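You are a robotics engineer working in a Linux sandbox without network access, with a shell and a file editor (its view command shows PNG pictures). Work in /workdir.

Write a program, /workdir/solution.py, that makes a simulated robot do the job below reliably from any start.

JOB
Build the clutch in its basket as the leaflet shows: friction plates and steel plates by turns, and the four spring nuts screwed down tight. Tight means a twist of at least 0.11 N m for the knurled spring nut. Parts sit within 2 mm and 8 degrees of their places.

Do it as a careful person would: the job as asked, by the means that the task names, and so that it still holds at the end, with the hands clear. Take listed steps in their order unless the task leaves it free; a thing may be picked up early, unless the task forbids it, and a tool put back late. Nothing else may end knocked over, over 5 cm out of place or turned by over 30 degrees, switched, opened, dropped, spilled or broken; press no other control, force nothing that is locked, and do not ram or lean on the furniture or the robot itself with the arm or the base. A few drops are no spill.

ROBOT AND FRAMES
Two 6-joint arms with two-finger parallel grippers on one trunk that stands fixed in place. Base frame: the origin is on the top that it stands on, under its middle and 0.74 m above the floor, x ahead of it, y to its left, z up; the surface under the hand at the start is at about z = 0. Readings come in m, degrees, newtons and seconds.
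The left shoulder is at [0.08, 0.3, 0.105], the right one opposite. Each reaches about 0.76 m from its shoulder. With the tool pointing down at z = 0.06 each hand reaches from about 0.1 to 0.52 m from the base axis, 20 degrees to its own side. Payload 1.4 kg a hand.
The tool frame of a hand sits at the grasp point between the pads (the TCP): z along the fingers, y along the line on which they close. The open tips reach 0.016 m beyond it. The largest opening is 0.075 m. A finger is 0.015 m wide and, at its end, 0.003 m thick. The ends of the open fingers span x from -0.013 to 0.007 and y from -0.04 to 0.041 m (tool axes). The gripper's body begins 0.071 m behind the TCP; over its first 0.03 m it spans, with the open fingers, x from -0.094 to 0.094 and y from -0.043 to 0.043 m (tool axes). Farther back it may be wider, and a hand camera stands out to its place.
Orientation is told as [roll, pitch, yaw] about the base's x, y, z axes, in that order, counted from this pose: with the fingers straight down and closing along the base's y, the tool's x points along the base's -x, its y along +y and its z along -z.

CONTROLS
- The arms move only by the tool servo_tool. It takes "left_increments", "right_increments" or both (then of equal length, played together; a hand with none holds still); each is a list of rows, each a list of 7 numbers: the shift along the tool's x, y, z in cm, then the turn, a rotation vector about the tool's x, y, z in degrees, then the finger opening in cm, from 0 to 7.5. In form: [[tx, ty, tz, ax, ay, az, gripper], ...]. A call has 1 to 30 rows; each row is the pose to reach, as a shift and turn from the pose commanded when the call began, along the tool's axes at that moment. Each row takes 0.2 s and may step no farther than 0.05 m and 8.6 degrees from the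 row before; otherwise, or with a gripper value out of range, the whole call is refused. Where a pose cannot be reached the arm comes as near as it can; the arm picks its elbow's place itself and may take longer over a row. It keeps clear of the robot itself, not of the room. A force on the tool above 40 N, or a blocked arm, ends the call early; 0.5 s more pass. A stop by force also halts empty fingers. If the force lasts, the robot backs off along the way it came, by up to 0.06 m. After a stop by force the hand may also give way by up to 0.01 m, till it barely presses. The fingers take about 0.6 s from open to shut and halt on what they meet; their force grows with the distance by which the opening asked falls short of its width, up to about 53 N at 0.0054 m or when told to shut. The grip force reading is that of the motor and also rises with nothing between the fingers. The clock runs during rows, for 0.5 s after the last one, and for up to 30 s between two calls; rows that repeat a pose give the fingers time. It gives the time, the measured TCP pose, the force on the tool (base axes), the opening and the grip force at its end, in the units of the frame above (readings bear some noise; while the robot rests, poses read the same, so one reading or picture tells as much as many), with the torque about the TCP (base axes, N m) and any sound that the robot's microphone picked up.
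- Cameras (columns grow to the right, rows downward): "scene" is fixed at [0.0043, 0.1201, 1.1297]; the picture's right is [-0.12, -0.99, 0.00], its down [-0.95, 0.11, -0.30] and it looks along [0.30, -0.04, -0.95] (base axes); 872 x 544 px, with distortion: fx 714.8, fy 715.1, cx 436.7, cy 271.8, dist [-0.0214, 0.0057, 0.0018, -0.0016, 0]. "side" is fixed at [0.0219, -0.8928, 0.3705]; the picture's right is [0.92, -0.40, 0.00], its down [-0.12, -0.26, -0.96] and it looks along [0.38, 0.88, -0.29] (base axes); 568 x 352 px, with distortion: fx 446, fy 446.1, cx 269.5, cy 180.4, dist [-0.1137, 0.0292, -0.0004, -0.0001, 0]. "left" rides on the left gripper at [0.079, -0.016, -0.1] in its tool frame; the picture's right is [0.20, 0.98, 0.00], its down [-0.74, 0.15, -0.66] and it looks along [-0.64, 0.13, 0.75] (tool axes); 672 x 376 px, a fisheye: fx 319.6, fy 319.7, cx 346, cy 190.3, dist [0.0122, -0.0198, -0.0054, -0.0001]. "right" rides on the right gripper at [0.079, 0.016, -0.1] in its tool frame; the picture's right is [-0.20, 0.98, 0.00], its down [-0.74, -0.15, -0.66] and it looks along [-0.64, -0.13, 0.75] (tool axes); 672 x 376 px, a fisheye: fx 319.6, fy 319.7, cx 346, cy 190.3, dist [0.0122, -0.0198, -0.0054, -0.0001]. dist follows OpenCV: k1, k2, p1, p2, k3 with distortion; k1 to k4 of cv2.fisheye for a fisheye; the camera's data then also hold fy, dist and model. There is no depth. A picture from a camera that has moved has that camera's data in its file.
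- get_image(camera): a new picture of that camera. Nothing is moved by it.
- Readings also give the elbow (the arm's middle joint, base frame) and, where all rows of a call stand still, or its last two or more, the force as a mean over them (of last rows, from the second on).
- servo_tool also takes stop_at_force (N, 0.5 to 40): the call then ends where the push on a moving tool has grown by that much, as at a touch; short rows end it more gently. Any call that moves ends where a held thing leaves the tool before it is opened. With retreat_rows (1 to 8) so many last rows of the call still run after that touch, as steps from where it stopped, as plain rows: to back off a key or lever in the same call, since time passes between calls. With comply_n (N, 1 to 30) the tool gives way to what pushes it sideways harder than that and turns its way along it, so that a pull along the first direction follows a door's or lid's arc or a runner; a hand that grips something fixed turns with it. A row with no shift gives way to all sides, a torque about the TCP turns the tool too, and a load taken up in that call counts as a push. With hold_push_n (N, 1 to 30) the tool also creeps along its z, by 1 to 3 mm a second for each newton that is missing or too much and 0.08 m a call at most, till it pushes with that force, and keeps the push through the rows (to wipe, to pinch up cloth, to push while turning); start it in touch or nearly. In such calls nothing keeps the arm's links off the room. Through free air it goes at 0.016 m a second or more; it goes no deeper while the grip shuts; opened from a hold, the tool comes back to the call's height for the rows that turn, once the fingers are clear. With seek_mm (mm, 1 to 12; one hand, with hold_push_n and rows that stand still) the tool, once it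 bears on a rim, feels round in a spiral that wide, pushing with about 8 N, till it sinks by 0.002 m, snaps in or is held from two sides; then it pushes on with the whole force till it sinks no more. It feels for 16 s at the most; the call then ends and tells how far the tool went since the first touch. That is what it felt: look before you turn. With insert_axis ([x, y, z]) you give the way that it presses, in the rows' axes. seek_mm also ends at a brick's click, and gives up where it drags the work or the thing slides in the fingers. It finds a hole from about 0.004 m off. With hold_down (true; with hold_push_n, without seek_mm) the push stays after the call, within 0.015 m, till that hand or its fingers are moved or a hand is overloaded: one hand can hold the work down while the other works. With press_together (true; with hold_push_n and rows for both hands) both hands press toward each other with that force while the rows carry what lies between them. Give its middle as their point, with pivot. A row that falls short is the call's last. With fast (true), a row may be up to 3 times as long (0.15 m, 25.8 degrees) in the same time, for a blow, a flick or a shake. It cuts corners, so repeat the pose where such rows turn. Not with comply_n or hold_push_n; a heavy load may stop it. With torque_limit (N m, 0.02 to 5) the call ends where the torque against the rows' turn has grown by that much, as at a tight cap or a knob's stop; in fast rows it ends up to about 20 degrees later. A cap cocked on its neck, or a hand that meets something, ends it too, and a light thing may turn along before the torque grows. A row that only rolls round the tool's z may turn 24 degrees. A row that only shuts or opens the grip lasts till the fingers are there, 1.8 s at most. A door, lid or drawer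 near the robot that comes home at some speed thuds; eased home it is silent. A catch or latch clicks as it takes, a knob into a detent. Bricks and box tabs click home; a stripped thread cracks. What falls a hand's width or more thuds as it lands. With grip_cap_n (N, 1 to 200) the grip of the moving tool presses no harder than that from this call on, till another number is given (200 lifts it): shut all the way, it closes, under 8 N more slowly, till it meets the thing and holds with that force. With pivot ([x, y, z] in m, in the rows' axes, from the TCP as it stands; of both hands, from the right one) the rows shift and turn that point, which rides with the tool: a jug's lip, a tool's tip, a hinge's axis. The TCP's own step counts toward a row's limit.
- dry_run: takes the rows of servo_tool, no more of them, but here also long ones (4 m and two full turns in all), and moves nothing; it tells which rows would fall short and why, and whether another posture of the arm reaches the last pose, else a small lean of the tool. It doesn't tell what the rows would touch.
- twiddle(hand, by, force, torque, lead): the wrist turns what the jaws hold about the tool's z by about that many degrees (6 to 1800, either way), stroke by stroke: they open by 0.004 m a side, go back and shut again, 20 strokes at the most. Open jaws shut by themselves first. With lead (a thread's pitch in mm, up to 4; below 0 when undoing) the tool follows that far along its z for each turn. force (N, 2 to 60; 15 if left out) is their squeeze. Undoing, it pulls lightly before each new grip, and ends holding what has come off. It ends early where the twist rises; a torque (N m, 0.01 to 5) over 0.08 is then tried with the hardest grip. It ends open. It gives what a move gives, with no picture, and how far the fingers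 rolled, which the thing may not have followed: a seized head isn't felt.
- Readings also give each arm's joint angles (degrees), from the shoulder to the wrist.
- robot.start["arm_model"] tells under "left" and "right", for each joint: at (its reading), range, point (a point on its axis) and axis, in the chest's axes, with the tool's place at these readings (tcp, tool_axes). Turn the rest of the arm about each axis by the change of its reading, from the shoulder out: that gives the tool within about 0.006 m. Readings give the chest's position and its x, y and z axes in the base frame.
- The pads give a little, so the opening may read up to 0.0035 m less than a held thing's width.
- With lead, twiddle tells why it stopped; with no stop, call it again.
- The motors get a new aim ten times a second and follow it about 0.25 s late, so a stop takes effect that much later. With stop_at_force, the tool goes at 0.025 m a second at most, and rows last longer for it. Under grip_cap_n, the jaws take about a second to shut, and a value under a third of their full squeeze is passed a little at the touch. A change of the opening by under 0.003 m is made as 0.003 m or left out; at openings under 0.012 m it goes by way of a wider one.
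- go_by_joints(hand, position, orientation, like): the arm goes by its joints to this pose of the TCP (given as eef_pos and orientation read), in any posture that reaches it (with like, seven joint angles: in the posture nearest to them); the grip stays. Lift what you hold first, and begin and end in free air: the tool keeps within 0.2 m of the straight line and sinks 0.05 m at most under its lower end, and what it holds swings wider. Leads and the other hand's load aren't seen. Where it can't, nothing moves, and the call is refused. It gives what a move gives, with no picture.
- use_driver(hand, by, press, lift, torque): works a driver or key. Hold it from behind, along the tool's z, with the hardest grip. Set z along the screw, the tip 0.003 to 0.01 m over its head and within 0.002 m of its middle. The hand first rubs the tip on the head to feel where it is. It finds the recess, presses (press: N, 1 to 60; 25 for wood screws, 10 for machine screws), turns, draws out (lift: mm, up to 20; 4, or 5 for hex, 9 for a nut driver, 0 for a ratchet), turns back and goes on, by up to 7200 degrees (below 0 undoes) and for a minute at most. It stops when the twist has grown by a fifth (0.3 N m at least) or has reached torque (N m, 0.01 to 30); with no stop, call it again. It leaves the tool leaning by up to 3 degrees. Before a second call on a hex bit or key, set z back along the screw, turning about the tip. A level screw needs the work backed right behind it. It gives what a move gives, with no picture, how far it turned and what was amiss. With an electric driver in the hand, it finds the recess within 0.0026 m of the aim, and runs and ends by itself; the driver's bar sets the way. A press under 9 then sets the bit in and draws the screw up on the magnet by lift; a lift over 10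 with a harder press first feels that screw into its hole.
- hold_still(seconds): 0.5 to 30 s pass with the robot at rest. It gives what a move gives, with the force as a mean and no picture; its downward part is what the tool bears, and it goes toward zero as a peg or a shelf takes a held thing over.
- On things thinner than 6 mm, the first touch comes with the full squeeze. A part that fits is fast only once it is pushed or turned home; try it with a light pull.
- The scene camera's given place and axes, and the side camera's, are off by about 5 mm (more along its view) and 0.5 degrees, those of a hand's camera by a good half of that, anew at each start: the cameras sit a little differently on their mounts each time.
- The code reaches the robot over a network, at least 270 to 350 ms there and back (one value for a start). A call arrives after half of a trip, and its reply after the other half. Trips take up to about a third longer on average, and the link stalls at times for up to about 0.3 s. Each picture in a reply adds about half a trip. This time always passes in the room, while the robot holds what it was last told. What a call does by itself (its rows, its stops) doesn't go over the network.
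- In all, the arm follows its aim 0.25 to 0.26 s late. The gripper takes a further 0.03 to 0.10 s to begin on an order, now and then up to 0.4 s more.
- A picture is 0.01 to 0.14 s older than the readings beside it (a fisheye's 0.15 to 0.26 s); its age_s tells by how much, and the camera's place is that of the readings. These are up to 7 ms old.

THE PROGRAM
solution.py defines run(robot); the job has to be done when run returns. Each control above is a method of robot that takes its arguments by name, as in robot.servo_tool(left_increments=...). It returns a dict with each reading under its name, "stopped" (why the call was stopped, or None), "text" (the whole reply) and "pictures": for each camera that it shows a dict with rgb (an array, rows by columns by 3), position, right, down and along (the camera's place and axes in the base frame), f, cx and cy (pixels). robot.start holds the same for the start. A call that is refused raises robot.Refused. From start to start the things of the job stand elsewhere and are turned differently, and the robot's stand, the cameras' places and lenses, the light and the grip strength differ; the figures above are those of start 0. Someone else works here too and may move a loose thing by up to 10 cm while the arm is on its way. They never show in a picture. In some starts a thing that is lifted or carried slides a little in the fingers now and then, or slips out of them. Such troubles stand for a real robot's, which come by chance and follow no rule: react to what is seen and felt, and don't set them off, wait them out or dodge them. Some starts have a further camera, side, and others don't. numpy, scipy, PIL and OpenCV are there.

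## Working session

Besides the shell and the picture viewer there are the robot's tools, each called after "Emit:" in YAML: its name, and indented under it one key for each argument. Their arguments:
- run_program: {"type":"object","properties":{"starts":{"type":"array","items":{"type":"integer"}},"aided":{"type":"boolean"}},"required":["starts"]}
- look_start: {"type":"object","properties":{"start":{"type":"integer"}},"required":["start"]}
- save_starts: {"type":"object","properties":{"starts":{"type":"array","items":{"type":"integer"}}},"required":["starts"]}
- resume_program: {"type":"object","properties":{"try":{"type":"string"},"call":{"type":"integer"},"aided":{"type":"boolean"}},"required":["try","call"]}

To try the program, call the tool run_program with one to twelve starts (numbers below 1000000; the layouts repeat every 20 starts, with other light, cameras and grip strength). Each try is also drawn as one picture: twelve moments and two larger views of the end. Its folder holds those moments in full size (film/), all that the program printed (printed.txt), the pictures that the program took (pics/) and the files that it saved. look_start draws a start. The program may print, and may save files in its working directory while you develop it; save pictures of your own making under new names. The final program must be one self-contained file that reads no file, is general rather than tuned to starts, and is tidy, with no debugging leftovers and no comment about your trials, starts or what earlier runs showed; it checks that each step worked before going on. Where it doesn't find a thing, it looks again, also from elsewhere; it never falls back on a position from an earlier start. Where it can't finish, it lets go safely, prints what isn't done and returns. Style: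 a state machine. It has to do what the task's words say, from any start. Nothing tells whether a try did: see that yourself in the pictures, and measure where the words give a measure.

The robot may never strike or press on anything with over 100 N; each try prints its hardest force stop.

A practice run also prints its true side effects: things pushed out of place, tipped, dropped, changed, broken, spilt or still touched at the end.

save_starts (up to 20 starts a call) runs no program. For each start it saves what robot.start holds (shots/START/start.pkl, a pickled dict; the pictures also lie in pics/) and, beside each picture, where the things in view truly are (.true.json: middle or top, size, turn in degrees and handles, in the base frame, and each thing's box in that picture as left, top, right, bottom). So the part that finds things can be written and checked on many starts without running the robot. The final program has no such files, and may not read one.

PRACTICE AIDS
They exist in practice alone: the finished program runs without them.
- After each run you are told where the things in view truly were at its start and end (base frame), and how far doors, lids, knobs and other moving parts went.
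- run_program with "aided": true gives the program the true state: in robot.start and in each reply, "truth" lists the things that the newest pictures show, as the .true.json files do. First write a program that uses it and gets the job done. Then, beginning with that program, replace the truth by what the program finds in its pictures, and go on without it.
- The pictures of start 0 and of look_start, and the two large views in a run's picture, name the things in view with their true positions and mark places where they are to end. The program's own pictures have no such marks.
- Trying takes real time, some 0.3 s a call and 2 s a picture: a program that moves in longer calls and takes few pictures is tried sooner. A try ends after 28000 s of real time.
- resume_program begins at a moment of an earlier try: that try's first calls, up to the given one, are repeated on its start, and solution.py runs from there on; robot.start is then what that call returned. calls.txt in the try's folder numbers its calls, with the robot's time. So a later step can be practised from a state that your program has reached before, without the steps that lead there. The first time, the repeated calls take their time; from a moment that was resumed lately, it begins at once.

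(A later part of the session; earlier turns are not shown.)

```bash
cd /workdir; cat src/i_close.py src/i_learn.py src/j_plan.py
```

```text
from h_scene import *


# ---------------------------------------------------------------- measuring with a hand's camera

GOOD = 0.4  # the score of a fit that can be trusted
FLIP = frame(about(X, np.pi))
SPIRAL = np.arange(90) + 0.5
AXES = about(Z, SPIRAL * 2.39996)[..., 0] * np.sqrt(1 - (1 - SPIRAL / 45) ** 2)[:, None] + Z * (1 - SPIRAL / 45)[:, None]


def in_sight(thing, view, share=0.4):
    return (norm(thing.at - view.pose[:3, 3]) < 290
            and len(view.outline(thing.kind.shape, thing.pose)[0]) > share * len(thing.kind.shape.points))


def varied(T, rises=(0,), turns=(0,), tilts=(0,)):
    """Poses near one; the angles are in degrees."""
    leans = [frame(about(axis, tilt * DEG)) for tilt in tilts for axis in np.c_[around(1, 0, 6), np.zeros(6)][:6 if tilt else 1]]
    return [shifted(T, Z * rise) @ lean @ level(yaw=turn * DEG) for rise in rises for turn in turns for lean in leans]


def measure_large(kind, guesses, view, radius, others=(), spread=LOOSE):
    """The best fit of a part near some guessed poses."""
    fits = [fit(kind.shape, T, [view], spread, others=others) for T in scan(kind.shape, guesses, view, radius, 1.5, others)]
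    best = max(fits, key=lambda found: found.score, default=Fit(guesses[0]))
    return fit(kind.shape, best.pose, [view], spread, (3, 2, 1.5), others)


def explained(kind, view, pixels, things):
    """Which of these pixels may owe a small part's colour to the things that are known."""
    points = view.ground(pixels, np.arange(110, -1, -2.5))
    shaded, alike = np.zeros(points.shape[:2], bool), np.zeros(points.shape[:2], bool)
    for thing in things:
        low, high = thing.bounds()
        near = ((points > low - 2) & (points < high + 2)).all(-1)
        if thing.kind is BASKET and kind.colour == "blue":
            alike[near] |= (thing.distance(points[near]) < 1) & (points[near][:, 2] < 11)
        elif thing.kind is PRESSURE:
            shaded[near] |= thing.distance(points[near]) < 0
        elif thing.kind.colour == kind.colour or kind.colour == "grey" and thing.kind in (FRICTION, LEAFLET):
            alike[near] |= thing.distance(points[near]) < 1.5
    return (alike & (np.cumsum(shaded, 0) == 0)).any(0)


def find_blobs(kind, near, view, things, reach):
    """The outlines of patches of a small part's colour, the nearest to a point first."""
    mask = view.colour(kind.colour) > 0.5
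    if kind.colour == "grey":
        mask &= cv2.dilate(view.colour("blue"), np.ones((7, 7))) < 0.8
    centre, scale = view.pixels(near), view.focal[0] / norm(near - view.pose[:3, 3])
    rows, columns = np.indices(mask.shape)
    close = np.hypot(columns - centre[0], rows - centre[1]) < (reach + 2.5 * kind.size) * scale
    mask &= close
    if mask.any():
        mask[mask] = ~explained(kind, view, np.c_[columns[mask], rows[mask]], things)
    light, blobs = view.tone.mean(-1), []
    for patches in (mask, mask & (light < 0.93 * np.median(light[close]))) if mask.any() else ():
        patches = cv2.morphologyEx(patches.astype(np.uint8), cv2.MORPH_CLOSE, np.ones((3, 3)))
        patches = cv2.morphologyEx(patches, cv2.MORPH_OPEN, np.ones((3, 3)))
        for contour in cv2.findContours(patches, cv2.RETR_EXTERNAL, cv2.CHAIN_APPROX_NONE)[0]:
            hull = cv2.convexHull(contour)
            size = np.sqrt(cv2.contourArea(hull) / np.pi) / scale / kind.radius
            if 0.6 < size < 1.9 and norm(centroid(hull) - centre) < (reach + 0.7 * kind.size) * scale:
                blobs.append(hull)
        if blobs:
            break
    return sorted(blobs, key=lambda hull: norm(centroid(hull) - centre))


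def centroid(hull):
    moments = cv2.moments(hull.astype(np.float32))
    return np.array([moments["m10"], moments["m01"]]) / (moments["m00"] + 1e-9)


def overlap(kind, T, view, blob):
    """How well a pose's silhouette covers a blob; bright steel mirrors the wood, so its blob is smaller."""
    hull = cv2.convexHull(view.pixels(carry(T, kind.hull)).astype(np.float32))
    common = cv2.intersectConvexConvex(hull, blob.astype(np.float32))[0]
    spare = (cv2.contourArea(hull) - common) * (0.25 if kind.colour == "grey" else 1)
    return common / (cv2.contourArea(blob) + spare)


def tint(kind, T, view):
    """How much of a small part's silhouette has its colour."""
    inside = np.zeros_like(view.free)
    cv2.fillConvexPoly(inside, cv2.convexHull(view.pixels(carry(T, kind.hull)).round().astype(np.int32)), 1)
    return (view.colour(kind.colour) * inside).sum() / ((inside * view.free).sum() + 1)


def fuse(fits, floor):
    """The mean of several fits of a round part, each weighed by what it knows."""
    first, normal, pull = fits[0].pose, 0, 0
    for found in fits:
        turn = np.kron(np.eye(2), first[:3, :3].T @ found.pose[:3, :3])
        scale = whitener(found.information, floor) @ turn.T
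        relative = inv(first) @ found.pose
        normal = normal + scale.T @ scale
        pull = pull + scale.T @ scale @ to_twist(frame(tipped(relative[:3, 2]), relative[:3, 3]))
    return first @ from_twist(np.linalg.solve(normal, pull))


def measure_small(kind, near, views, things, reach=14):
    """A small part's pose, however it lies, from pictures taken from different sides; things: what is fixed nearby."""
    others = hiders(thing for thing in things if thing.kind in (BASKET, *LARGE) and norm(thing.at - near) < 150)
    blobs = [(view, blob) for view in views for blob in find_blobs(kind, near, view, things, reach)[:1]]
    if len(blobs) < 2:
        return Fit(level(*near))
    normal, pull = np.eye(3) / 100, near / 100
    for view, blob in blobs:
        across = np.eye(3) - np.outer(*[view.rays(centroid(blob))[0]] * 2)
        normal, pull = normal + across, pull + across @ view.pose[:3, 3]
    middle = np.linalg.solve(normal, pull)
    axes = np.vstack([Z, np.c_[around(1, 0, 24), np.zeros(24)][:24 if kind is PIN else 12], AXES[:90 if kind is PIN else 45]])
    rises = (0, -9) if kind is PIN else (0,)  # often only the pin's head shows as grey
    rated = []
    for T in [frame(tipped(axis), middle + rise * axis) for axis in axes for rise in rises]:
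        poses = [(scan(kind.shape, [T], view, 4, 1, others) or [T])[0] for view, _ in blobs]
        rated.append((sum(overlap(kind, pose, view, blob) + view.likeness(kind.shape, pose, others)
                          for pose, (view, blob) in zip(poses, blobs)), poses))
    best = Fit(level(*near))
    for _, poses in rated[:len(rises)] + sorted(rated[len(rises):], key=lambda item: -item[0])[:5]:
        for lean in (0.15, 0.02):
            fits = [fit(kind.shape, pose, [view], [3, 3, 3, lean, lean, 0.01], (3, 2, 2, 1.5), others)
                    for pose, (view, _) in zip(poses, blobs)]
            if any(found.information is None for found in fits):
                break
            T = fuse(fits, [0.7] * 3 + [0.03] * 3)
            poses = [frame(T[:3, :3], found.pose[:3, 3]) for found in fits]
        else:
            score = np.mean([found.score * overlap(kind, found.pose, view, blob) ** 0.7 for found, (view, blob) in zip(fits, blobs)])
            best = max(best, Fit(T, score + 0.03 * (abs(wrap(tilt_of(T), 90 * DEG)) < 8 * DEG)), key=lambda found: found.score)
    return best


def resting(kind, T, trays):
    """Sets a measured small part down on the surface under it, squarely if it stands or lies."""
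    axis = T[:3, 2] * (-1 if kind is not PIN and T[2, 2] < 0 else 1)
    tilt, heading = np.arccos(np.clip(axis[2], -1, 1)), np.arctan2(axis[1], axis[0])
    if abs(wrap(tilt, 90 * DEG)) < 8 * DEG:
        tilt -= wrap(tilt, 90 * DEG)
    T = level(*T[:3, 3], heading) @ frame(about(Y, tilt))
    lowest = carry(T, kind.hull)[:, 2].min()
    on_tray = min(tray.distance(T[:3, 3] * [1, 1, 0]) for tray in trays)
    floors = [z for z, there in ((0, on_tray > -8), (TRAY_TOP, on_tray < 6)) if there]
    rise = min((z - lowest for z in floors), key=abs)
    return shifted(T, Z * rise * (abs(rise) < 5.5))
from i_close import *


# ---------------------------------------------------------------- learning the arms' errors

class Calibration:
    """Finds both arms' errors from how level things of known height look from many postures."""

    def __init__(self, arms):
        self.arms = arms
        self.sightings = {arm: [] for arm in arms}
        self.mounts = {}
        self.places = {}

    def fit_mount(self, arm, views):
        """Where the camera sits, from the outline of the fingers at several openings."""
        T, prior = inv(arm.mount), np.diag(ERROR_SPREAD[21:] ** -2)
        outlines = [finger_outline(view.width, arm.mount[1, 3]) for view in views]
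        for reach in (18, 14, 10, 8, 6, 5, 4, 3, 2, 2, 1.5):
            found = []
            for view, outline in zip(views, outlines):
                pixels, normals, slope = view.normals(view.pose @ T, outline.points, outline.tangents)
                found.append((slope, *view.nearest_edges(pixels, normals, reach)))
            slope, offset, strength = map(np.concatenate, zip(*found))
            strayed, change = to_twist(arm.mount @ T), np.zeros(6)
            for _ in range(4):
                weighed = slope.T * strength / (1 + ((offset - slope @ change) / (0.3 * reach)) ** 2)
                change = np.linalg.solve(weighed @ slope + prior, weighed @ offset - prior @ strayed)
            T = T @ from_twist(change)
        self.mounts[arm] = inv(T), whitener(weighed @ slope / 4, [0.15] * 3 + [0.002] * 3)
        arm.errors[21:] = to_twist(inv(T @ arm.mount))
        return np.mean(strength * np.exp(-(offset - slope @ change) ** 2 / 0.8))

    def study(self, view, things):
        """Measures those of the things that a picture shows, and brings the errors and the things up to date."""
        place_view(view)
        sightings = self.sightings[view.arm]
        known = {sighting[0] for sighting in sightings}
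        for thing in things:
            if in_sight(thing, view):
                if thing in known and len(sightings) >= 4:
                    found = measure_large(thing.kind, [thing.pose], view, 15)
                else:
                    found = measure_large(thing.kind, varied(thing.pose, (-8, 0, 8), (-3, 0, 3)), view, 36)
                if found.score > GOOD:
                    z = RAIL_TOP * (thing.kind in PLATES)
                    self.places.setdefault(thing, np.array([*found.pose[:2, 3], z, yaw_of(found.pose)]))
                    sightings.append((thing, view.q, inv(view.pose) @ found.pose,
                                      whitener(found.information, [0.3] * 3 + [0.002] * 3)))
        self.solve(2)
        for thing in self.places:
            thing.pose = self.place(thing)

    def place(self, key):
        return level(*self.places[key])

    def solve(self, rounds=4):
        keys = list(self.places)
        size = 27 * len(self.arms) + 3 * len(keys)
        nudge = np.r_[ERROR_SPREAD, 5, 5, 0.05] * 1e-3
        trials = np.vstack([np.zeros(30), np.diag(nudge)])[:, None]
        for _ in range(rounds):
            normal, pull = np.eye(size) * 1e-6, np.zeros(size)

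            def take(columns, values):
                slope = ((values[1:len(columns) + 1] - values[0]) / nudge[:len(columns), None]).T
                weight = 1 / (1 + values[0] @ values[0] / 12)
                normal[np.ix_(columns, columns)] += weight * slope.T @ slope
                pull[columns] -= weight * slope.T @ values[0]

            for number, arm in enumerate(self.arms):
                own = np.arange(27) + 27 * number
                errors = arm.errors + trials[..., :27]
                normal[own, own] += ERROR_SPREAD ** -2
                pull[own] -= arm.errors * ERROR_SPREAD ** -2
                if arm in self.mounts:
                    eye, scale = self.mounts[arm]
                    take(own, to_twist(eye @ inv(arm.eye(errors[:, 0]))) @ scale.T)
                if self.sightings[arm]:
                    names, q, seen, scales = zip(*self.sightings[arm])
                    places = np.array([self.places[name] for name in names]) + np.insert(trials[..., 27:], 2, 0, -1)
                    cameras = arm.pose(np.array(q), errors) @ arm.eye(errors)
                    misses = to_twist(inv(cameras @ np.array(seen)) @ level(*np.moveaxis(places, -1, 0)))
                    for k, name in enumerate(names):
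                        take(np.r_[own, size - 3 * (len(keys) - keys.index(name)) + np.arange(3)], misses[:, k] @ scales[k].T)
            change = np.linalg.solve(normal, pull)
            for number, arm in enumerate(self.arms):
                arm.errors = arm.errors + change[27 * number:][:27]
            for key, step in zip(keys, change[27 * len(self.arms):].reshape(-1, 3)):
                self.places[key] = self.places[key] + np.insert(step, 2, 0)
from i_learn import *


# ---------------------------------------------------------------- choosing a grasp

NUT_OPENING = 26.5


def side_grips(kind, width, low, high, tilts, places=(level(),), step=2.0, extra=0.0):
    """Ways to pinch a part across the y axis of each place, on the line from low to high along its z.

    Each is the tool's pose in the part's frame, the part's width there, and a cost.
    """
    grips, line = [], np.linspace(low, high, 17)[:, None] * Z
    offsets = np.stack(np.meshgrid(np.arange(-4, 5, 2), 0, np.arange(TIP - 13.5, TIP + 7, step)), -1).reshape(-1, 3)
    fingers = np.vstack([hand_points(width)[0], hand_points(width + 6)[0]])
    for tilt in tilts:
        tools = frame(about(Y, tilt * DEG) @ DOWN, Z * (low + high) / 2) @ frame(p=-offsets)
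        x, _, z = np.moveaxis(carry(inv(tools), line), -1, 0)
        inside = np.minimum.reduce([TIP + 1 - z, FINGER_BACK - x, 0.72 * (x - np.interp(-z, -FINGER[:, 0], FINGER[:, 1]))])
        hold = np.clip(inside / 3.5, 0, 1).mean(1) * (high - low) / min(high - low, 10)
        costs = 2.5 * np.maximum(1 - hold, 0) + 0.02 * np.abs(offsets[:, 0]) + 0.01 * np.abs(offsets[:, 2] - 9) + extra
        for place in places:
            good = (hold > 0.33) & (kind.shape.distance(carry(place @ tools, fingers)).min(1) > -0.9)
            grips += [(place @ tool, width, cost) for tool, cost in zip(tools[good], costs[good])]
    return grips


def rim_grips(kind, inner, outer, thick, turn, extra=0.0):
    places = [level(yaw=turn * DEG) @ level((inner + outer) / 2, yaw=side * np.pi / 2) for side in (1, -1)]
    return [grip for grip in side_grips(kind, outer - inner, 0, thick, range(-20, 21, 10), places, 1.0, extra)
            if carry(grip[0], Z[None] * TIP)[0, 2] > -4.5]


def round_grips(kind, low, high, step=2.0):
    return side_grips(kind, 2 * kind.radius, low, high, range(-90, 91, 10), step=step)


def end_grips(kind):
    across = frame(np.array([Y, Z, X]).T)
    return side_grips(kind, 2 * kind.hull[:, 2].max(), -kind.radius + 1, kind.radius - 1, [0], [across, FLIP @ across], extra=0.5)


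def all_grips():
    return {
        SPACER: round_grips(SPACER, -4, 4, 1.0),
        HUB: side_grips(HUB, 68, 38, 56, range(-30, 31, 10), [level(yaw=45 * DEG)], 4.0),
        FRICTION: rim_grips(FRICTION, 41.9, 60, 3, 0) + rim_grips(FRICTION, 41.9, 53.3, 3, 30, 0.5),
        STEEL: rim_grips(STEEL, 38.35, 53, 2, 0),
        PRESSURE: side_grips(PRESSURE, 35.2, 10, 24, range(-30, 31, 10), level(yaw=np.arange(0, 90, 15) * DEG), 3.0),
        BEARING: round_grips(BEARING, -6, 6),
        PIN: round_grips(PIN, 0, 11),
        SPRING: round_grips(SPRING, -10, 10) + end_grips(SPRING),
        NUT: round_grips(NUT, -6, 6) + end_grips(NUT)}


def turns_of(kind):
    return level(yaw=np.arange(0, 2 * np.pi - 0.01, kind.period or 15 * DEG))


def hand_cloud(*widths):
    """Points on the hand at these openings, and the further room that each point needs."""
    fingers = np.vstack([hand_points(width)[0] for width in widths])
    body = hand_points(widths[0])[1]
    return np.vstack([fingers, body]), np.r_[np.zeros(len(fingers)), np.full(len(body), 6.0)]


def awkwardness(arm, tools, steepest):
    """The cost of poses for their lean and for the arm's posture; infinite where it cannot take them."""
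    lean = np.arccos(np.clip(-tools[..., 2, 2], -1, 1)) / DEG
    costs = np.full(lean.shape, np.inf)
    tried = lean < steepest
    if tried.any():
        poses = tools[tried]
        camera = (poses @ arm.mount)[:, :3, 3]
        wrist = poses[:, :3, 3] - poses[:, :3, :3] @ arm.chain.hand
        room = np.minimum(norm((camera - arm.chain.base)[:, :2]) - np.interp(camera[:, 2], [100, 160], [165, 125]),
                          norm((wrist - arm.chain.base)[:, :2]) - 135)
        costs[tried] = (lean[tried] / 38) ** 2 + arm.strain(poses) + np.where(room > 0, np.maximum(25 - room, 0) / 50, np.inf)
    return costs


def crowding(things, tools, widths, least, ample):
    """The cost of poses for what is near the hand; infinite where less than the least room is left."""
    points, slack = hand_cloud(*widths)
    room = gaps(things, carry(tools, points) + 1.5 * Z, ample, slack)
    return np.where(room.min(0) > least, (((ample - room) / (ample - least)) ** 2).sum(0), np.inf)


class Move:
    """A part's way in one grasp: pick and goal are its poses, grip is the tool's pose in its frame."""

    def __init__(self, cost, arm=None, pick=None, grip=None, width=None, gap=None, goal=None):
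        self.cost, self.arm, self.pick, self.grip, self.width, self.gap, self.goal = cost, arm, pick, grip, width, gap, goal


def plan_move(arms, thing, grips, things, goals, goal_costs, hover, steepest, banned=(), swing=0.0):
    """The cheapest grasp that suits both where the part is and one of its goal poses, with room to swing it there."""
    picks = thing.pose @ turns_of(thing.kind)
    if thing.kind in SMALL and thing.kind is not PIN:
        picks = np.concatenate([picks, picks @ FLIP])
    tools, widths, own = map(np.array, zip(*grips))
    room = (1.8, 5.0) if thing.kind in PLATES else (0.6, 2.5)
    options = []
    for arm in arms:
        taking = awkwardness(arm, picks @ tools[:, None], 50) + own[:, None]
        for tool in banned:
            apart = to_twist(inv(tool) @ picks @ tools[:, None])
            taking += 1.5 * ((norm(apart[..., :3]) < 15) & (norm(apart[..., 3:]) < 25 * DEG))
        usable = np.isfinite(taking).any(1)
        giving = awkwardness(arm, goals @ tools[usable, None], steepest) + goal_costs
        options += [(take.min() + give.min(), arm, k, take, give) for k, take, give in zip(np.flatnonzero(usable), taking[usable], giving)]
    best = Move(np.inf)
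    for bound, arm, k, take, give in sorted(options, key=lambda option: option[0]):
        if bound >= best.cost:
            break
        choices = []
        for gap, extra in ((min(6, (OPEN - widths[k]) / 2), 0), (3, 0.6)):
            tried = np.flatnonzero(take + give.min() + extra < best.cost)
            if len(tried):
                costs = take[tried] + extra + crowding(things, picks[tried] @ tools[k], (widths[k] + 2 * gap, widths[k]), 1.8, 4.5)
                choices.append((costs.min(), gap, tried[costs.argmin()]))
        cost, gap, pick = min(choices)
        tried = np.flatnonzero(give + cost < best.cost)
        if len(tried):
            placed = goals[tried] @ tools[k]
            raised = shifted(placed, np.maximum(hover - goals[tried, 2, 3], 0)[:, None] * Z)
            costs = cost + give[tried] + arm.strain(raised) + crowding(things, placed, (widths[k] + 4, widths[k]), *room)
            costs += np.minimum(arm.strain(goals[tried] @ level(yaw=-swing) @ tools[k]), 2) * (swing > 0)
            if costs.min() < best.cost:
                best = Move(costs.min(), arm, picks[pick], tools[k], widths[k], gap, goals[tried[costs.argmin()]])
    return best


def stroke_room(arm, centre, grip, things, sweep=150):
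    """For each turn of a nut's pose in steps of 5 degrees clockwise, how many more steps the hand can give it."""
    tools = centre @ level(yaw=-np.arange(0, 360, 5) * DEG) @ grip
    free = np.isfinite(awkwardness(arm, tools, 50) + crowding(things, tools, (NUT_OPENING,), -0.5, 1))
    ahead = (np.arange(72)[:, None] + np.arange(sweep // 5 + 1)) % 72
    return np.cumprod(free[ahead], 1).sum(1) - 1, awkwardness(arm, tools, 50)[ahead]


def plan_stroke(arm, centre, things):
    """The grip on a nut from which the hand can turn it farthest, and the angles of that stroke."""
    options = []
    for tilt in (0, -10, 10, -20, 20):
        grip = frame(about(Y, tilt * DEG) @ DOWN) @ frame(p=[0, 0, 3.5 - TIP])
        room, costs = stroke_room(arm, centre, grip, things)
        first = np.argmax(room - np.minimum(costs, 1).mean(1))
        options.append((room[first] - 0.4 * abs(tilt), level(yaw=-5 * first * DEG) @ grip, room[first]))
    _, grip, room = max(options, key=lambda option: option[0])
    return grip, -np.arange(room + 1) * 5 * DEG
```

```bash
cd /workdir; cat src/k_clutch.py src/k_hand.py; cat dev/mk.py dev/trace.py
```

```text
from i_close import *


# ---------------------------------------------------------------- the clutch

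THREAD = 6.0  # how far over its seat a nut rests on the stud before it is screwed down


class Step:
    """A part and its seat on the basket. entry: the height over the seat at which it starts to engage;
    drops: the heights over the seat at which it may be let go; tolerance: how well it must be lined up."""

    def __init__(self, kind, seat, entry, drops, drop_cost, tolerance):
        self.kind, self.seat, self.entry = kind, seat, entry
        self.drops, self.drop_cost, self.tolerance = np.array(drops, float), drop_cost, tolerance
        self.rides = kind not in (SPACER, FRICTION)
        self.highest = int(entry - 4 * (kind is STEEL))


def leaflet_steps():
    steps = [Step(SPACER, level(z=36), 37, [1, 8, 15, 22, 28], 0.03, 1.2),
             Step(HUB, level(z=40), 30, [1, 6], 0.2, 1.0)]
    height = 44.5
    for kind in (FRICTION, STEEL) * 3 + (FRICTION,):
        steps.append(Step(kind, level(z=height), 70 - height, np.arange(70, 80) - height, 0.1, 0.8))
        height += 3 if kind is FRICTION else 2
    steps += [Step(PRESSURE, level(z=62.8), 41, [1, 6, 10, 14, 18, 22], 0.06, 1.0),
              Step(BEARING, level(z=86.8), 6, [0.5, 2], 0.3, 0.8),
              Step(PIN, level(z=92.8), 13, [0.5, 3, 6], 0.15, 0.6)]
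    steps += [Step(SPRING, level(*post, 82), 33, [1, 6, 11, 16], 0.05, 1.0) for post in POSTS]
    return steps + [Step(NUT, level(*post, 101), 9, [THREAD], 0, 0.7) for post in POSTS]


STEPS = leaflet_steps()
BORE = Shape()  # the bearing's inner ring, which the pin's head covers
BORE.ring(3.85, 0, 20)
BORE.ring(6.4, 0, 20)


class Clutch:
    """What is built so far. The hub, with all that rides on it, turns freely about the shaft by twist."""

    def __init__(self, basket):
        self.basket, self.parts, self.twist = basket, [], 0.0

    @property
    def step(self):
        return STEPS[len(self.parts)]

    def seat(self, step):
        return self.basket.pose @ level(yaw=self.twist * step.rides) @ step.seat

    def turn_to(self, twist):
        self.twist = twist
        for part, step in zip(self.parts, STEPS):
            part.pose, part.close = self.seat(step), True

    def add(self, part):
        self.parts.append(part)
        self.turn_to(self.twist)

    def hiders(self, offset):
        return [(part.kind.shape, offset @ part.pose) for part in [self.basket] + self.parts]

    def register(self, view, load=()):
        """Finds the basket and the hub's twist in a picture; gives what takes their poses to the hand's frame."""
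        found = measure_large(BASKET, varied(self.basket.pose, (-4, 0, 4)), view, 9, hiders(self.parts) + list(load))
        if found.score < 0.3:
            raise Trouble("the basket is not to be made out")
        offset, rotor = found.pose @ inv(self.basket.pose), Shape()
        for step in STEPS[1:len(self.parts)]:
            if step.rides:
                rotor.join(step.kind.shape, step.seat[:3, 3])
        if not len(rotor.points):
            return offset
        others = self.hiders(offset)[:1] + list(load)
        guesses = found.pose @ level(yaw=self.twist + np.arange(-24, 25, 2) * DEG)
        guess = max(guesses, key=lambda T: view.likeness(rotor, T, others))
        turned = fit(rotor, guess, [view], [0.1, 0.1, 0.1, 0.001, 0.001, 0.05], (3, 2, 1.5, 1.5), others)
        if turned.score > 0.3 and turned.count > 40:
            self.turn_to(yaw_of(inv(found.pose) @ turned.pose))
        return offset

    def find_due(self, view):
        """Looks for the part that is due at and over its seat; gives the seat and the fit, in the hand's frame."""
        kind = self.step.kind
        offset = self.register(view, [(kind.shape, self.seat(self.step))] if kind in (HUB, *PLATES) else [])
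        seat, others = offset @ self.seat(self.step), self.hiders(offset)
        if kind in LARGE:
            turns = np.arange(-kind.period / 2, kind.period / 2, 5 * DEG) / DEG
            guesses = varied(seat, range(0, self.step.highest, 4), (0,), (0, 7, 14)) + varied(seat, [self.step.highest], turns)
            astray = measure_large(kind, guesses, view, 3, others, [3, 3, 3, 0.05, 0.05, 0.05])
            seated = measure_large(kind, varied(seat, turns=(-2, 0, 2)), view, 1.5, others, [1, 1, 1, 0.01, 0.01, 0.03])
            return seat, seated if seated.score > astray.score - 0.03 else astray
        fits = [fit(kind.shape, seat @ level(z=rise), [view], [0.3, 0.3, 3, 0.02, 0.02, 0.001], (3, 2, 2, 1.5), others)
                for rise in range(0, 13, 2)]
        found = max(fits, key=lambda found: found.score)
        if tint(kind, found.pose, view) < 0.25 or kind is PIN and view.likeness(BORE, seat) > 0.16:
            found.score = 0.0
        return seat, found
from j_plan import *
from k_clutch import *


# ---------------------------------------------------------------- an arm at work

STANCES = np.array(np.meshgrid([-14, 0, 12, 25, 38], [-20, 0, 20], np.arange(-105, 106, 35), [170, 205, 250])).reshape(4, -1)


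class Hand(Arm):
    """An arm that finds its way among the things on the bench, looks at them and carries them."""

    def __init__(self, robot, side, things):
        super().__init__(robot, side)
        self.things = things
        self.load, self.held = None, None  # the part in the fingers, and its pose in the tool's frame
        self.margin = 35.0
        self.bays = [np.array([20, self.sign * 540, 170.0]), np.array([-50, self.sign * 500, 250.0])]
        self.parked = False

    def obstacles(self):
        return [thing for thing in self.things if thing is not self.load]

    def cloud(self):
        points = hand_cloud(max(self.width, self.grip))[0]
        return np.vstack([points, carry(self.held, self.load.kind.hull)]) if self.load else points

    def go(self, path, **options):
        """Follows a path; where it is out of reach or blocked, the arm goes back the way it came."""
        self.parked, way = False, np.concatenate([[self.pose()], path])
        if not self.follow(path, **options):
            reason = self.reply["stopped"]
            if not reason:
                if not self.sure:
                    self.barred.append(self.q)
                self.follow(way[norm(self.joints(way) - self.q).argmin()::-1], free=False, pace=0.4)
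            raise Trouble(f"the {self.side} arm stopped short: {reason or 'out of reach or blocked'}")

    def straight(self, goal, **options):
        self.go(self.eased(between(self.pose(), goal, np.linspace(0.2, 1, 5))), **options)

    def arrive(self, goal, tolerance=1.3):
        """Goes straight to a pose; if it comes to rest beside it, it backs off and comes again, aiming off by that much."""
        aim = goal
        for attempt in range(4):
            if attempt:
                self.straight(aim @ frame(p=-12 * Z), pace=0.4, rest=0)
            run_up = norm(aim[:3, 3] - self.pose()[:3, 3]) > 6 or attempt
            self.straight(aim, pace=0.2, free=False)
            miss = goal[:3, 3] - self.pose()[:3, 3]
            if norm(miss) < tolerance + 0.3 * attempt:
                return
            aim = shifted(aim, np.clip(miss, -3, 3) * (0.8 if run_up else 0))

    def reaches(self, *goals):
        """Whether the arm keeps clear of the robot itself at and around these poses; bars the first where it does not."""
        jitter = np.c_[around(6, 0, 4), np.zeros(4)]
        for goal in goals:
            way = self.pose(np.linspace(self.q, self.joints(goal), 14)[1:])
            if self.falls_short(np.concatenate([way, shifted(goal, jitter)]))[-5:].any():
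                self.barred.append(self.joints(goal))
                return False
        return True

    def route(self, goal, berth):
        """An arc to a pose over whatever is in between, that keeps this far from the arm's foot where it can."""
        way = to_twist(inv(self.pose()) @ goal)
        count = 4 + int(max(norm(way[:3]) / 15, norm(way[3:]) / (7 * DEG)))
        path = self.pose(np.linspace(self.q, self.joints(goal), count))
        out = (path[:, :3, 3] - self.chain.base) * [1, 1, 0]
        slope = (berth - 150) / 8 * np.minimum(np.arange(count), np.arange(count)[::-1])
        path = shifted(path, unit(out) * np.clip(berth - norm(out), 0, slope)[:, None])
        path[:, 0, 3] += np.clip(berth - 40 - path[:, 0, 3], 0, slope) * (np.abs(path[:, 1, 3]) < 300) * (berth > 220)
        lifts = np.arange(0, 190, 10.0)
        raised = self.eased(shifted(path[:, None], lifts[:, None] * Z))
        room = gaps(self.obstacles(), carry(raised, self.cloud()), self.margin + 6 * bool(self.load)).min(0)
        heights = path[:, 2, 3] + lifts[room.argmax(1)]
        heights = np.maximum.reduce([heights, np.r_[heights[1:], 0], np.r_[0, heights[:-1]]])
        for _ in range(count * count):
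            heights[1:-1] = np.maximum(heights[1:-1], (heights[2:] + heights[:-2]) / 2)
        path[:, 2, 3] = heights
        return self.eased(path)

    def travel(self, goal):
        """Goes to a pose by the first route that is within reach."""
        for berth in (215, 260, 310, 360):
            path = self.route(goal, berth)
            if not self.falls_short(path[np.linspace(0, len(path) - 1, min(len(path), 30)).astype(int)]).any():
                break
        else:
            self.barred.append(self.joints(goal))
            raise Trouble(f"the {self.side} arm finds no way to {goal[:3, 3].round()}")
        pace = 0.7 if self.load else 1.0
        if path[0, 2, 3] > self.pose()[2, 3] + 8:
            self.straight(path[0], pace=pace, rest=0)
        if path[-1, 2, 3] > goal[2, 3] + 8:
            self.go(path, pace=pace, rest=0)
            self.straight(goal, pace=0.5)
        else:
            self.go(np.concatenate([path[:-1], [goal]]), pace=pace)

    def facing(self, target, lean=0, sway=0, roll=0):
        heading = np.arctan2(*(target - self.chain.base)[1::-1])
        return about(Z, heading) @ about(Y, -lean * DEG) @ about(X, sway * DEG) @ about(Z, roll * DEG) @ DOWN

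    def park(self):
        if not self.parked:
            self.travel(self.eased(frame(self.facing(self.bays[0], 10), self.bays[0])))
            self.parked = True
        if not self.sure:
            self.rejoin()

    def snap(self):
        return take_view(self, self.robot.get_image(camera=self.side)["pictures"][self.side])

    def stance(self, target, unlike=(), wish=None, farther=0):
        """A pose to look at a point from, if there is one: steeply and from another side than the given views, or as wished."""
        lean, sway, roll, distance = STANCES
        R = self.facing(target, lean, sway, roll)
        sight = R @ unit(np.array([-0.45, 0.09 * self.sign, 0.89]))
        eyes = target - sight * (distance + farther)[:, None]
        poses = frame(R, eyes - R @ self.eye()[:3, 3])
        costs = 0.2 * awkwardness(self, poses, 50) + (distance - 170) / 60 + 0.5 * (lean < 0)
        if wish is None:
            costs += (np.arccos(-sight[:, 2]) / (45 * DEG)) ** 2 + 0.15 * norm(self.joints(poses) - self.q) + np.abs(sway) / 80
        else:
            costs += np.abs(lean - wish[0]) / 15 + np.abs(roll - wish[1]) / 35 + np.abs(sway) / 10
        for view in unlike:
            costs += np.maximum(45 - np.arccos(np.clip(sight @ unit(target - view.pose[:3, 3]), -1, 1)) / DEG, 0) / 10
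        rays = target + (eyes - target)[:, None] * np.linspace(0.12, 0.8, 18)[:, None]
        tall = [thing for thing in self.things if thing.kind not in SMALL and norm((thing.at - target)[:2]) > 20]
        costs += 0.3 * (8 - gaps(tall, rays, 8).min(0))
        costs[gaps(self.obstacles(), carry(poses, self.cloud()), self.margin).min(0) < self.margin] = np.inf
        for k in np.argsort(costs)[:40]:
            if np.isfinite(costs[k] + self.strain(poses[k])) and self.reaches(poses[k]):
                return poses[k]
        return None

    def look(self, target, unlike=(), **options):
        """Takes a picture of a point; gives None if this hand cannot."""
        pose = self.stance(target, unlike, **options)
        if pose is None:
            return None
        self.travel(pose)
        return self.snap()

    def settle(self, goal, point, tolerance):
        """Comes down to a pose, and again from above until this point of the tool is near enough its place."""
        for attempt in range(3):
            if attempt or self.pose()[2, 3] < goal[2, 3] + 4:
                self.straight(shifted(goal, 7 * Z), pace=0.25, rest=0)
            self.straight(goal, pace=0.12)
            miss = (carry(goal, point[None]) - carry(self.pose(), point[None]))[0]
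            if norm(miss[:2]) < tolerance * (1 + 0.2 * attempt) and abs(miss[2]) < 2:
                return

    def squeeze(self, width):
        """Shuts the fingers gently on something this wide; tells whether they hold it."""
        self.set_grip(width + 2, 2)
        self.set_grip(0, 4)
        return self.holds(width)

    def holds(self, width):
        return self.grip == 0 and -4.5 < self.width - width < 2

    def take(self, thing, pose):
        self.load, self.held, self.bare_sag = thing, inv(self.pose()) @ pose, self.sag

    def circle(self, goal, radius):
        """Feels about in a spiral that ends at a pose."""
        angles = np.arange(0, 4 * np.pi, 0.5)
        spiral = about(Z, angles)[..., 0] * radius * np.sin(angles / 4)[:, None]
        self.go(shifted(goal, np.vstack([spiral, 0 * Z])), pace=0.04, free=False)

    def sink(self, goal, slack):
        """Lowers the load to a pose bit by bit, feeling about where it stays too far above; tells whether it came down."""
        height = max(self.pose()[2, 3] - goal[2, 3], 0.1)
        for aim in shifted(goal, np.linspace(height, 0, 2 + int(height // 13))[1:, None] * Z):
            self.straight(aim, pace=0.07, free=False)
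            for radius in (2, 4):
                if self.pose()[2, 3] > aim[2, 3] + slack:
                    self.circle(aim, radius)
            if self.pose()[2, 3] > aim[2, 3] + slack:
                return False
        return True

    def twist(self, centres, grip, torque):
        """Turns what the fingers hold through these poses; gives the pose reached and whether the torque stopped it."""
        stopped = not self.follow(shifted(centres @ grip, -1.5 * Z), free=False, torque_limit=torque)
        if stopped and "torque" not in (self.reply["stopped"] or ""):
            raise Trouble(f"the {self.side} arm stopped short in a turn")
        reached = np.abs(yaw_of(inv(centres @ grip @ frame(DOWN)) @ self.pose() @ frame(DOWN))).argmin()
        self.straight(centres[reached] @ grip, free=False, rest=0)
        return reached, stopped

    def let_go(self, opening, clear=0.0):
        """Opens the fingers and draws them straight back, until their tips are over the given height."""
        self.set_grip(opening, 6)
        if self.load:
            self.load.pose = self.pose() @ self.held
            self.load, self.sag = None, self.bare_sag
        tool = self.pose()
        back = max(25, (clear - carry(tool, Z[None] * TIP)[0, 2]) / max(-tool[2, 2], 0.5))
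        self.straight(tool @ frame(p=-25 * Z), pace=0.25, rest=2 * (back == 25))
        if back > 25:
            self.straight(self.eased(shifted(tool @ frame(p=-25 * Z), (25 - back) * tool[2, 2] * Z)), pace=0.5)
"""mk.py [stop=N] [resume=RUN:call] [exp=file] | final"""
import sys,glob,os,re,pickle,base64; sys.path.insert(0,'/workdir/dev')
from build import build
files=sorted(os.path.basename(f) for f in glob.glob('/workdir/src/?_*.py'))
o=dict(a.split('=') for a in sys.argv[1:] if '=' in a)
head=open('/workdir/src/head.txt').read() if os.path.exists('/workdir/src/head.txt') else ''
if 'final' in sys.argv: build(files,head=head); sys.exit()
src=''.join(open('/workdir/src/'+f).read() for f in files if f>='l')
names=sorted(set(re.findall(r'(?:return|else|state =|state=|or) self\.(\w+)\b(?![(.\[])',src))&set(re.findall(r'def (\w+)\(self\):',src))-set(re.findall(r'@property\n\s+def (\w+)',src)))
res=None
if 'resume' in o:
    run,call=o['resume'].split(':'); S=pickle.load(open(glob.glob(f'/workdir/runs/{run}*/trace.pkl')[0],'rb'))['states']
    s=next(s for s in S if s[0]==int(call) and s[1]==o.get('state',s[1])); res=(s[0],o.get('goto',s[1]),base64.b64encode(s[3]).decode()); print('resume at',s[:3])
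open('/workdir/tmp/cfg.py','w').write(f"STOP_AT={o.get('stop',99)}\nSTATE_NAMES={names}\nRESUME={res!r}\n"+(open(o['exp']).read() if 'exp' in o else ''))
build(files+['/workdir/tmp/cfg.py','/workdir/dev/trace.py']); print(names)
# ======== development only ========
import pickle, base64, zlib, time as _time, traceback
np.set_printoptions(suppress=True,linewidth=200,precision=1)
KINDS={k.name:k for k in (BASKET,LEAFLET,*LARGE,*SMALL)}; KINDS.update({'tray%d'%s:TRAYS[s] for s in TRAYS}); KINDS.update({'fit%d'%s:FITTINGS[s] for s in TRAYS})
KEYS={id(k):n for n,k in KINDS.items()}
class Proxy:
    def __init__(s,r,n=0): s.r,s.n,s.t,s.start,s.Refused,s.pics=r,n,0,r.start,r.Refused,0
    def __getattr__(s,name):
        def call(**k):
            s.n+=1; a=getattr(s.r,name)(**k); s.t=a.get('time',s.t)
            if a.get('stopped') or 'sound' in a or name in('twiddle',): say('    [%d %s] %s | %s'%(s.n,name,a.get('stopped'),a.get('sound')))
            if name=='dry_run' and 'short' in a['text']: say('    [%d dry] %s'%(s.n,a['text'][:120]))
            if 'left_eef_pos' in a and name!='dry_run':
                side=k.get('hand') or ('left' if 'left_increments' in k else 'right'); g=lambda n:a[side+'_'+n]
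                CALLS.append('%d t%.1f %s %s %s r%d g%.2f %s %s w %.1f ff %.0f F %s M %s %s'%(s.n,s.t,NOW.get('state'),name[:5],side[0],len(k.get(side+'_increments',[])),k.get(side+'_increments',[[0]])[-1][-1],np.array(g('eef_pos'))*1e3,g('orientation'),g('gripper_width')*1e3,g('finger_force'),g('wrist_force'),g('torque'),a['text'] if name=='twiddle' else ''))
            return a
        return call
def encode(job):
    table={}
    def enc(o):
        if id(o) in KEYS: return ('K',KEYS[id(o)])
        if isinstance(o,Proxy): return ('R',)
        if isinstance(o,(View,Scene)): return ('V',None)
        if isinstance(o,(list,dict,tuple)) or hasattr(o,'__dict__'):
            if id(o) not in table:
                table[id(o)]=None; keep.append(o)
                table[id(o)]=(('list',[enc(v) for v in o]) if isinstance(o,(list,tuple)) else ('dict',{k:enc(v) for k,v in o.items() if k not in('pictures','truth')}) if isinstance(o,dict)
                    else (type(o).__name__,{k:enc(v) for k,v in o.__dict__.items() if k not in('grips','steps')}))
            return ('O',id(o))
        return ('V',o)
    keep=[]; root=enc(job); return pickle.dumps((root,table))
def decode(data,robot):
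    root,table=pickle.loads(data); made={}
    def dec(e):
        if e[0]=='K': return KINDS[e[1]]
        if e[0]=='R': return robot
        if e[0]=='V': return e[1]
        if e[1] not in made:
            c,body=table[e[1]]
            if c=='list': o=made[e[1]]=[]; o+=[dec(v) for v in body]
            elif c=='dict': o=made[e[1]]={}; o.update({k:dec(v) for k,v in body.items()})
            else: o=made[e[1]]=object.__new__(globals()[c]); o.__dict__.update({k:dec(v) for k,v in body.items()})
        return made[e[1]]
    job=dec(root); job.grips=all_grips()
    for k,v in dict(setbacks=0,blanks=[],calibrated=True,retries=0).items(): job.__dict__.setdefault(k,v)
    for h in job.hands: h.__dict__.setdefault('barred',[]); h.__dict__.setdefault('bays',[np.array([20,h.sign*540,170.])])
    return job
CALLS=[]; LINES=[]; FITS=[]; VIEWS=[]; STATES=[]; NOW={}
def say(*a): LINES.append(' '.join(map(str,a)))
_View=View.__init__
def _init(s,p):
    _View(s,p); s.no=len(VIEWS); VIEWS.append(dict({k:v for k,v in p.items() if k!='rgb'},call=NOW['robot'].n,state=NOW.get('state'),png=cv2.imencode('.png',p['rgb'])[1]))
View.__init__=_init
def _note(view,kind,f,guess,others=()):
    VIEWS[view.no].update(pose=view.pose,q=getattr(view,'q',None),width=getattr(view,'width',None),eye=view.arm.eye() if hasattr(view,'arm') else None)
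    FITS.append((view.no,KEYS[id(kind)],f.pose,f.score,guess,[(next((n for n,k in KINDS.items() if k.shape is s),None),T) for s,T in others]))
_ml,_ms=measure_large,measure_small
def measure_large(kind,guesses,view,radius,others=(),spread=LOOSE):
    guess=guesses[len(guesses)//2]; f=_ml(kind,guesses,view,radius,others,spread); _note(view,kind,f,guess,others); d=to_twist(inv(guess)@f.pose)
    if NOW['state']!='calibrate': say('    v%d %s %.2f n%d d %s %s'%(view.no,kind.name[:8],f.score,f.count,f.pose[:3,3]-guess[:3,3],d[3:]/DEG))
    return f
def measure_small(kind,near,views,*a,**k):
    f=_ms(kind,near,views,*a,**k)
    for v in views: _note(v,kind,f,level(*near))
    say('    v%d %s %.2f at %s tilt %.0f'%(views[0].no,kind.name,f.score,f.pose[:3,3],tilt_of(f.pose)/DEG)); return f
_fd=Clutch.find_due
def _find_due(s,view):
    seat,f=_fd(s,view); d=to_twist(inv(seat)@f.pose); _note(view,s.step.kind,f,seat,s.hiders(seat@inv(s.seat(s.step))))
    say('    DUE v%d %s %.2f n%d'%(view.no,s.step.kind.name,f.score,f.count),d[:3],d[3:]/DEG,'twist %.1f'%(s.twist/DEG)); return seat,f
Clutch.find_due=_find_due
_sink=Hand.sink
def _logsink(s,goal,slack):
    n=NOW['robot'].n; r=_sink(s,goal,slack); say('    sink',r,'lag %.1f of %.1f'%(s.pose()[2,3]-goal[2,3],slack),'calls %d'%(NOW['robot'].n-n)); return r
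Hand.sink=_logsink
_arrive=Hand.arrive
def _logarrive(s,goal,*a):
    n=NOW['robot'].n; _arrive(s,goal,*a); say('    arrive',(NOW['robot'].n-n+1)//2,s.pose()[:3,3]-goal[:3,3])
Hand.arrive=_logarrive
_play=Arm.play
def _logplay(s,c,**k):
    r=_play(s,c,**k); CALLS[-1]+=' LAG %s q %s sag %s'%(c[-1,:3,3]-s.chain.pose(s.q)[:3,3],(s.chain.joints(c[-1])-s.q)/DEG,s.sag/DEG); return r
Arm.play=_logplay
def _lean(T): return np.arccos(np.clip(-T[2,2],-1,1))/DEG
def _wrap(name):
    inner=getattr(Job,name)
    def state(self):
        r=NOW['robot']; NOW['state']=name; nb=len(self.built) if self.clutch else 0; STATES.append((r.n,name,nb,zlib.compress(encode(self)))); t0=_time.process_time()
        say('%d t%.0f %s'%(r.n,r.t,name), (self.step.kind.name+' #%d'%nb) if name=='choose' else '')
        if name=='choose' and nb>=STOP_AT: return None
        try: nxt=inner(self)
        except (Trouble,r.Refused) as e: say('  TROUBLE',e); raise
        except Exception: say('  TROUBLE',traceback.format_exc()); raise
        h=getattr(self,'hand',None)
        if name=='plan' and self.move and self.move.arm: m=self.move; say('    %s %s cost %.1f at %s tilt %.0f lean %.0f/%.0f goal z %.0f gap %.0f held %s %.0fs'%(m.arm.side,'final' if self.final else 'ASIDE',m.cost,m.pick[:3,3],tilt_of(m.pick)/DEG,_lean(m.pick@m.grip),_lean(m.goal@m.grip),m.goal[2,3],m.gap,inv(m.grip)[:3,3],_time.process_time()-t0))
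        if name in('pick','align','study_load') and h.load: say('    width %.1f held %s'%(h.width,h.held[:3,3]))
        if name=='lower': say('    drop %.1f'%self.drop)
        if name=='screw': say('    turned %.0f stops %d sweep %.0f'%(self.turned/DEG,self.stops,-self.stroke[1][-1]/DEG))
        return nxt
    state.__name__=name; setattr(Job,name,state)
import re as _re
for _n in STATE_NAMES: _wrap(_n)
def run(robot):
    r=NOW['robot']=Proxy(robot,RESUME[0] if RESUME else 0)
    try:
        if RESUME:
            job=decode(zlib.decompress(base64.b64decode(RESUME[2])),r); NOW['state']=RESUME[1]
            if 'experiment' in globals(): experiment(job)
            else: job.run(getattr(job,RESUME[1]))
        elif 'experiment' in globals(): NOW['state']='exp'; experiment(Job(r))
        else: job=Job(r); job.run(job.set_out)
    except Exception: say(traceback.format_exc()); print(traceback.format_exc()[-700:])
    print('t %.0f cpu %.0f'%(r.t,_time.process_time()))
    open('moves.txt','w').write('\n'.join(CALLS)+'\n'); open('trace.txt','w').write('\n'.join(LINES)+'\n'); pickle.dump(dict(fits=FITS,views=VIEWS,states=STATES),open('trace.pkl','wb'))
```

```bash
cd /workdir; cat tmp/ed.py; cat tmp/g6.py; cat tmp/t7.py; cat tmp/p1.py; cat dev/st.py
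```

```text
def sub(f,a,b,n=1):
    p='/workdir/src/'+f if not f.startswith('/') else f; s=open(p).read(); assert s.count(a)>=1,(f,a); open(p,'w').write(s.replace(a,b) if n==0 else s.replace(a,b,n))
def cut(f,a,b,new):
    p='/workdir/src/'+f if not f.startswith('/') else f; s=open(p).read(); i=s.index(a); j=s.index(b,i+1) if b else len(s); open(p,'w').write(s[:i]+new+s[j:])
from g3 import *
import collections
def one(a):
    key,s,mid,sc=a; v=sc.view; L=labels(s); op=sc.open.copy(); res={}; out=[]; costs=[]
    for k in SMALL: sc.open=op.copy(); res[k]=sc.small(k,k.count+1,mid,[],14)
    D=[(t.at-p)[:2] for k in SMALL for t in res[k][:k.count] for kk,p in L if kk is k and norm((t.at-p)[:2])<40]; off=np.r_[np.median(D,0) if D else [0,0],0]
    for k in SMALL:
        T=[p+off for kk,p in L if kk is k]
        for p in T:
            px=v.pixels(p).round().astype(int); vis=(px>8).all() and (px<v.size-8).all() and op[px[1]-7:px[1]+8,px[0]-7:px[0]+8].all()
            r=[(i,t.doubt) for i,t in enumerate(res[k]) if norm((t.at-p)[:2])<20]
            if vis: costs.append((k.name,1,r[0][1] if r else 20))
            if vis and (not r or r[0][1]>6 or r[0][0]>=k.count): out.append('%s(%d,%d)%s'%(k.name[:3],p[0],p[1],'#%d %.1f'%r[0] if r else '-'))
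        for t in res[k]:
            if all(norm((t.at-p)[:2])>=20 for p in T):
                costs.append((k.name,0,t.doubt))
                if t.doubt<5 and not (isinstance(key,int) and t.at[0]>510 and 260<abs(t.at[1])<330): out.append('FALSE %s(%d,%d)%.1f=%s'%(k.name[:3],*t.at[:2],t.doubt,next((kk.name[:3] for kk,p in L if norm((t.at-p-off)[:2])<20),'')))
    return key,out,costs
if __name__=='__main__':
    C=[]
    for key,out,costs in Pool(2).imap(one,scenes()):
        C+=costs
        if out: print(key,' '.join(out))
    for k in SMALL: print(k.name,'true',np.percentile([c for n,t,c in C if n==k.name and t],[50,90,97,99]),'false',np.sort([c for n,t,c in C if n==k.name and not t])[:16:3])
# replay inspect of small parts and the scene search on recorded runs
import sys,glob,time; sys.path[:0]=['/workdir/dev']
from show import *
import l_job as J, st
from multiprocessing import Pool
def conv(t):
    k={**KINDS,}.get(t.kind.name)
    if k is None: return None
    n=Thing(k,t.pose); n.close=t.close; return n
def one(run):
    m,D,S=st.states(run); out=[]; out2=[]
    for i,(n,name,nb,get) in enumerate(S[:-2]):
        if name=='inspect' and S[i+1][1]=='plan' and sys.argv[1]=='i':
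            a,b=get(),S[i+1][3](); k=KINDS[a.part.kind.name]
            if k not in SMALL: continue
            idx=[j for j,v in enumerate(D['views']) if n<v['call']<=S[i+1][0] and v['state']=='inspect']; V=[getview(D,j) for j in idx]
            built=[a.clutch.basket]+a.clutch.parts
            things=[t for t in map(conv,[t for t in a.things if t in built or t.kind not in m.SMALL]) if t]
            for u in range(2,len(V)+1):
                f=measure_small(k,a.part.at,V[:u],things)
                if f.score>GOOD: break
            d=norm((f.pose[:3,3]-b.part.at)[:2]); ang=np.arccos(min(1,abs(f.pose[:3,2]@b.part.pose[:3,2]) if k is not PIN else f.pose[:3,2]@b.part.pose[:3,2]))/DEG
            if k is PIN or d>1.5 or ang>8 or f.score<.45 or len(V)>2: out.append('%s %.2f %d/%d d%.1f a%.0f'%(k.name[:3],f.score,u,len(V),d,ang))
        if name=='choose' and sys.argv[1]=='s' and S[i+1][1]=='inspect':
            a=get(); j=max(j for j,v in enumerate(D['views']) if v['call']<=n and v.get('model')!='fisheye'); p=dict(D['views'][j]); p['rgb']=cv2.imdecode(p['png'],1)
            sc=Scene(p,a.correction,a.hands); built=[a.clutch.basket]+a.clutch.parts
            for t in a.things:
                if (t in built or t.kind not in m.SMALL) and conv(t): sc.strike_thing(conv(t))
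            for k in SMALL:
                old=[t.at for t in a.things if t.kind.name==k.name and t not in built]; c=k.count-sum(t.kind.name==k.name for t in built)
                new=[t.at for t in sc.small(k,c,a.clutch.basket.at,[])] if c else []
                plus=[tuple(int(x/10)*10 for x in p[:2]) for p in new if all(norm((p-o)[:2])>12 for o in old)]; minus=[tuple(int(x/10)*10 for x in o[:2]) for o in old if all(norm((p-o)[:2])>12 for p in new)]
                if plus or minus or len(new)<c: out2.append('%s%s%s%s'%(k.name[:3],'+%s'%plus if plus else '','-%s'%minus if minus else '','?'*(c-len(new))))
    from collections import Counter
    return run+' '+' | '.join(out)+' | '.join('%dx %s'%(c,s) for s,c in Counter(out2).items())
if __name__=='__main__':
    for r in Pool(2).imap(one,[r[5:] for r in sorted(glob.glob('runs/'+sys.argv[2]))]): print(r[:420])
import sys; sys.path[:0]=['/workdir/dev']
import st, numpy as np
run,idx=sys.argv[1],int(sys.argv[2])
m,D,S=st.states(run); globals().update({k:v for k,v in m.__dict__.items() if k not in('run','D','S')})
P=[s for s in S if s[1]=='plan']
if len(sys.argv)>3: P=[s for s in P if s[0]>=int(sys.argv[3])]
job=P[idx][3](); part=job.part; print(P[idx][:3],part.kind.name,part.at,tilt_of(part.pose)/DEG)
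things=job.around_part(); picks=part.pose@turns_of(part.kind); picks=np.concatenate([picks,picks@FLIP])
tools,widths,own=map(np.array,zip(*job.grips[part.kind]))
T=(picks@tools[:,None]).reshape(-1,4,4); W=np.repeat(widths,len(picks))
lean=np.arccos(np.clip(-T[:,2,2],-1,1))/DEG; T,W,lean=T[lean<60],W[lean<60],lean[lean<60]
for arm in job.hands:
    arm.barred=[]
    st_=np.isfinite(arm.strain(T)); aw=np.isfinite(awkwardness(arm,T,50))
    print(arm.side,len(T),'strain ok',st_.sum(),'awk ok',aw.sum())
    for name,ok in (('strain',st_),('awk',aw)):
      if ok.any():
        for w in np.unique(W):
            k=np.flatnonzero(ok&(W==w))
            if not len(k): continue
            pts,slack=hand_cloud(w+6,w); Pn=carry(T[k],pts)+1.5*Z
            R={t.kind.name+str(i):gaps([t],Pn,6,slack)[1:].min(0,initial=6) for i,t in enumerate(things)}; R['bench']=gaps([],Pn,6,slack)[0]
            R={n:r for n,r in R.items() if r.min()<1.8}; room=np.min(list(R.values()),0)
            print('  ',name,w,'free',(room>1.8).sum(),'best room',np.sort(room)[::-1][:5],{n:int((r<1.8).sum()) for n,r in R.items()})
            for j in np.argsort(-room)[:4]: print('      lean %.0f q'%lean[k[j]],arm.joints(T[k[j]])/DEG,{n:round(r[j],1) for n,r in R.items()})
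print([ (t.kind.name,t.at) for t in things if norm((t.at-part.at)[:2])<260])
"""load a run's own solution and its states"""
import sys,pickle,zlib,glob,types
def module(run):
    m=types.ModuleType('sol'); src=open(f'/workdir/runs/{run}/solution.py').read(); exec(compile(src,'sol','exec'),m.__dict__); return m
def states(run,m=None):
    m=m or module(run); m.View.__init__=m._View; D=pickle.load(open(f'/workdir/runs/{run}/trace.pkl','rb'))
    return m,D,[(n,name,nb,(lambda z=z: m.decode(zlib.decompress(z),None))) for n,name,nb,z in D['states']]
```

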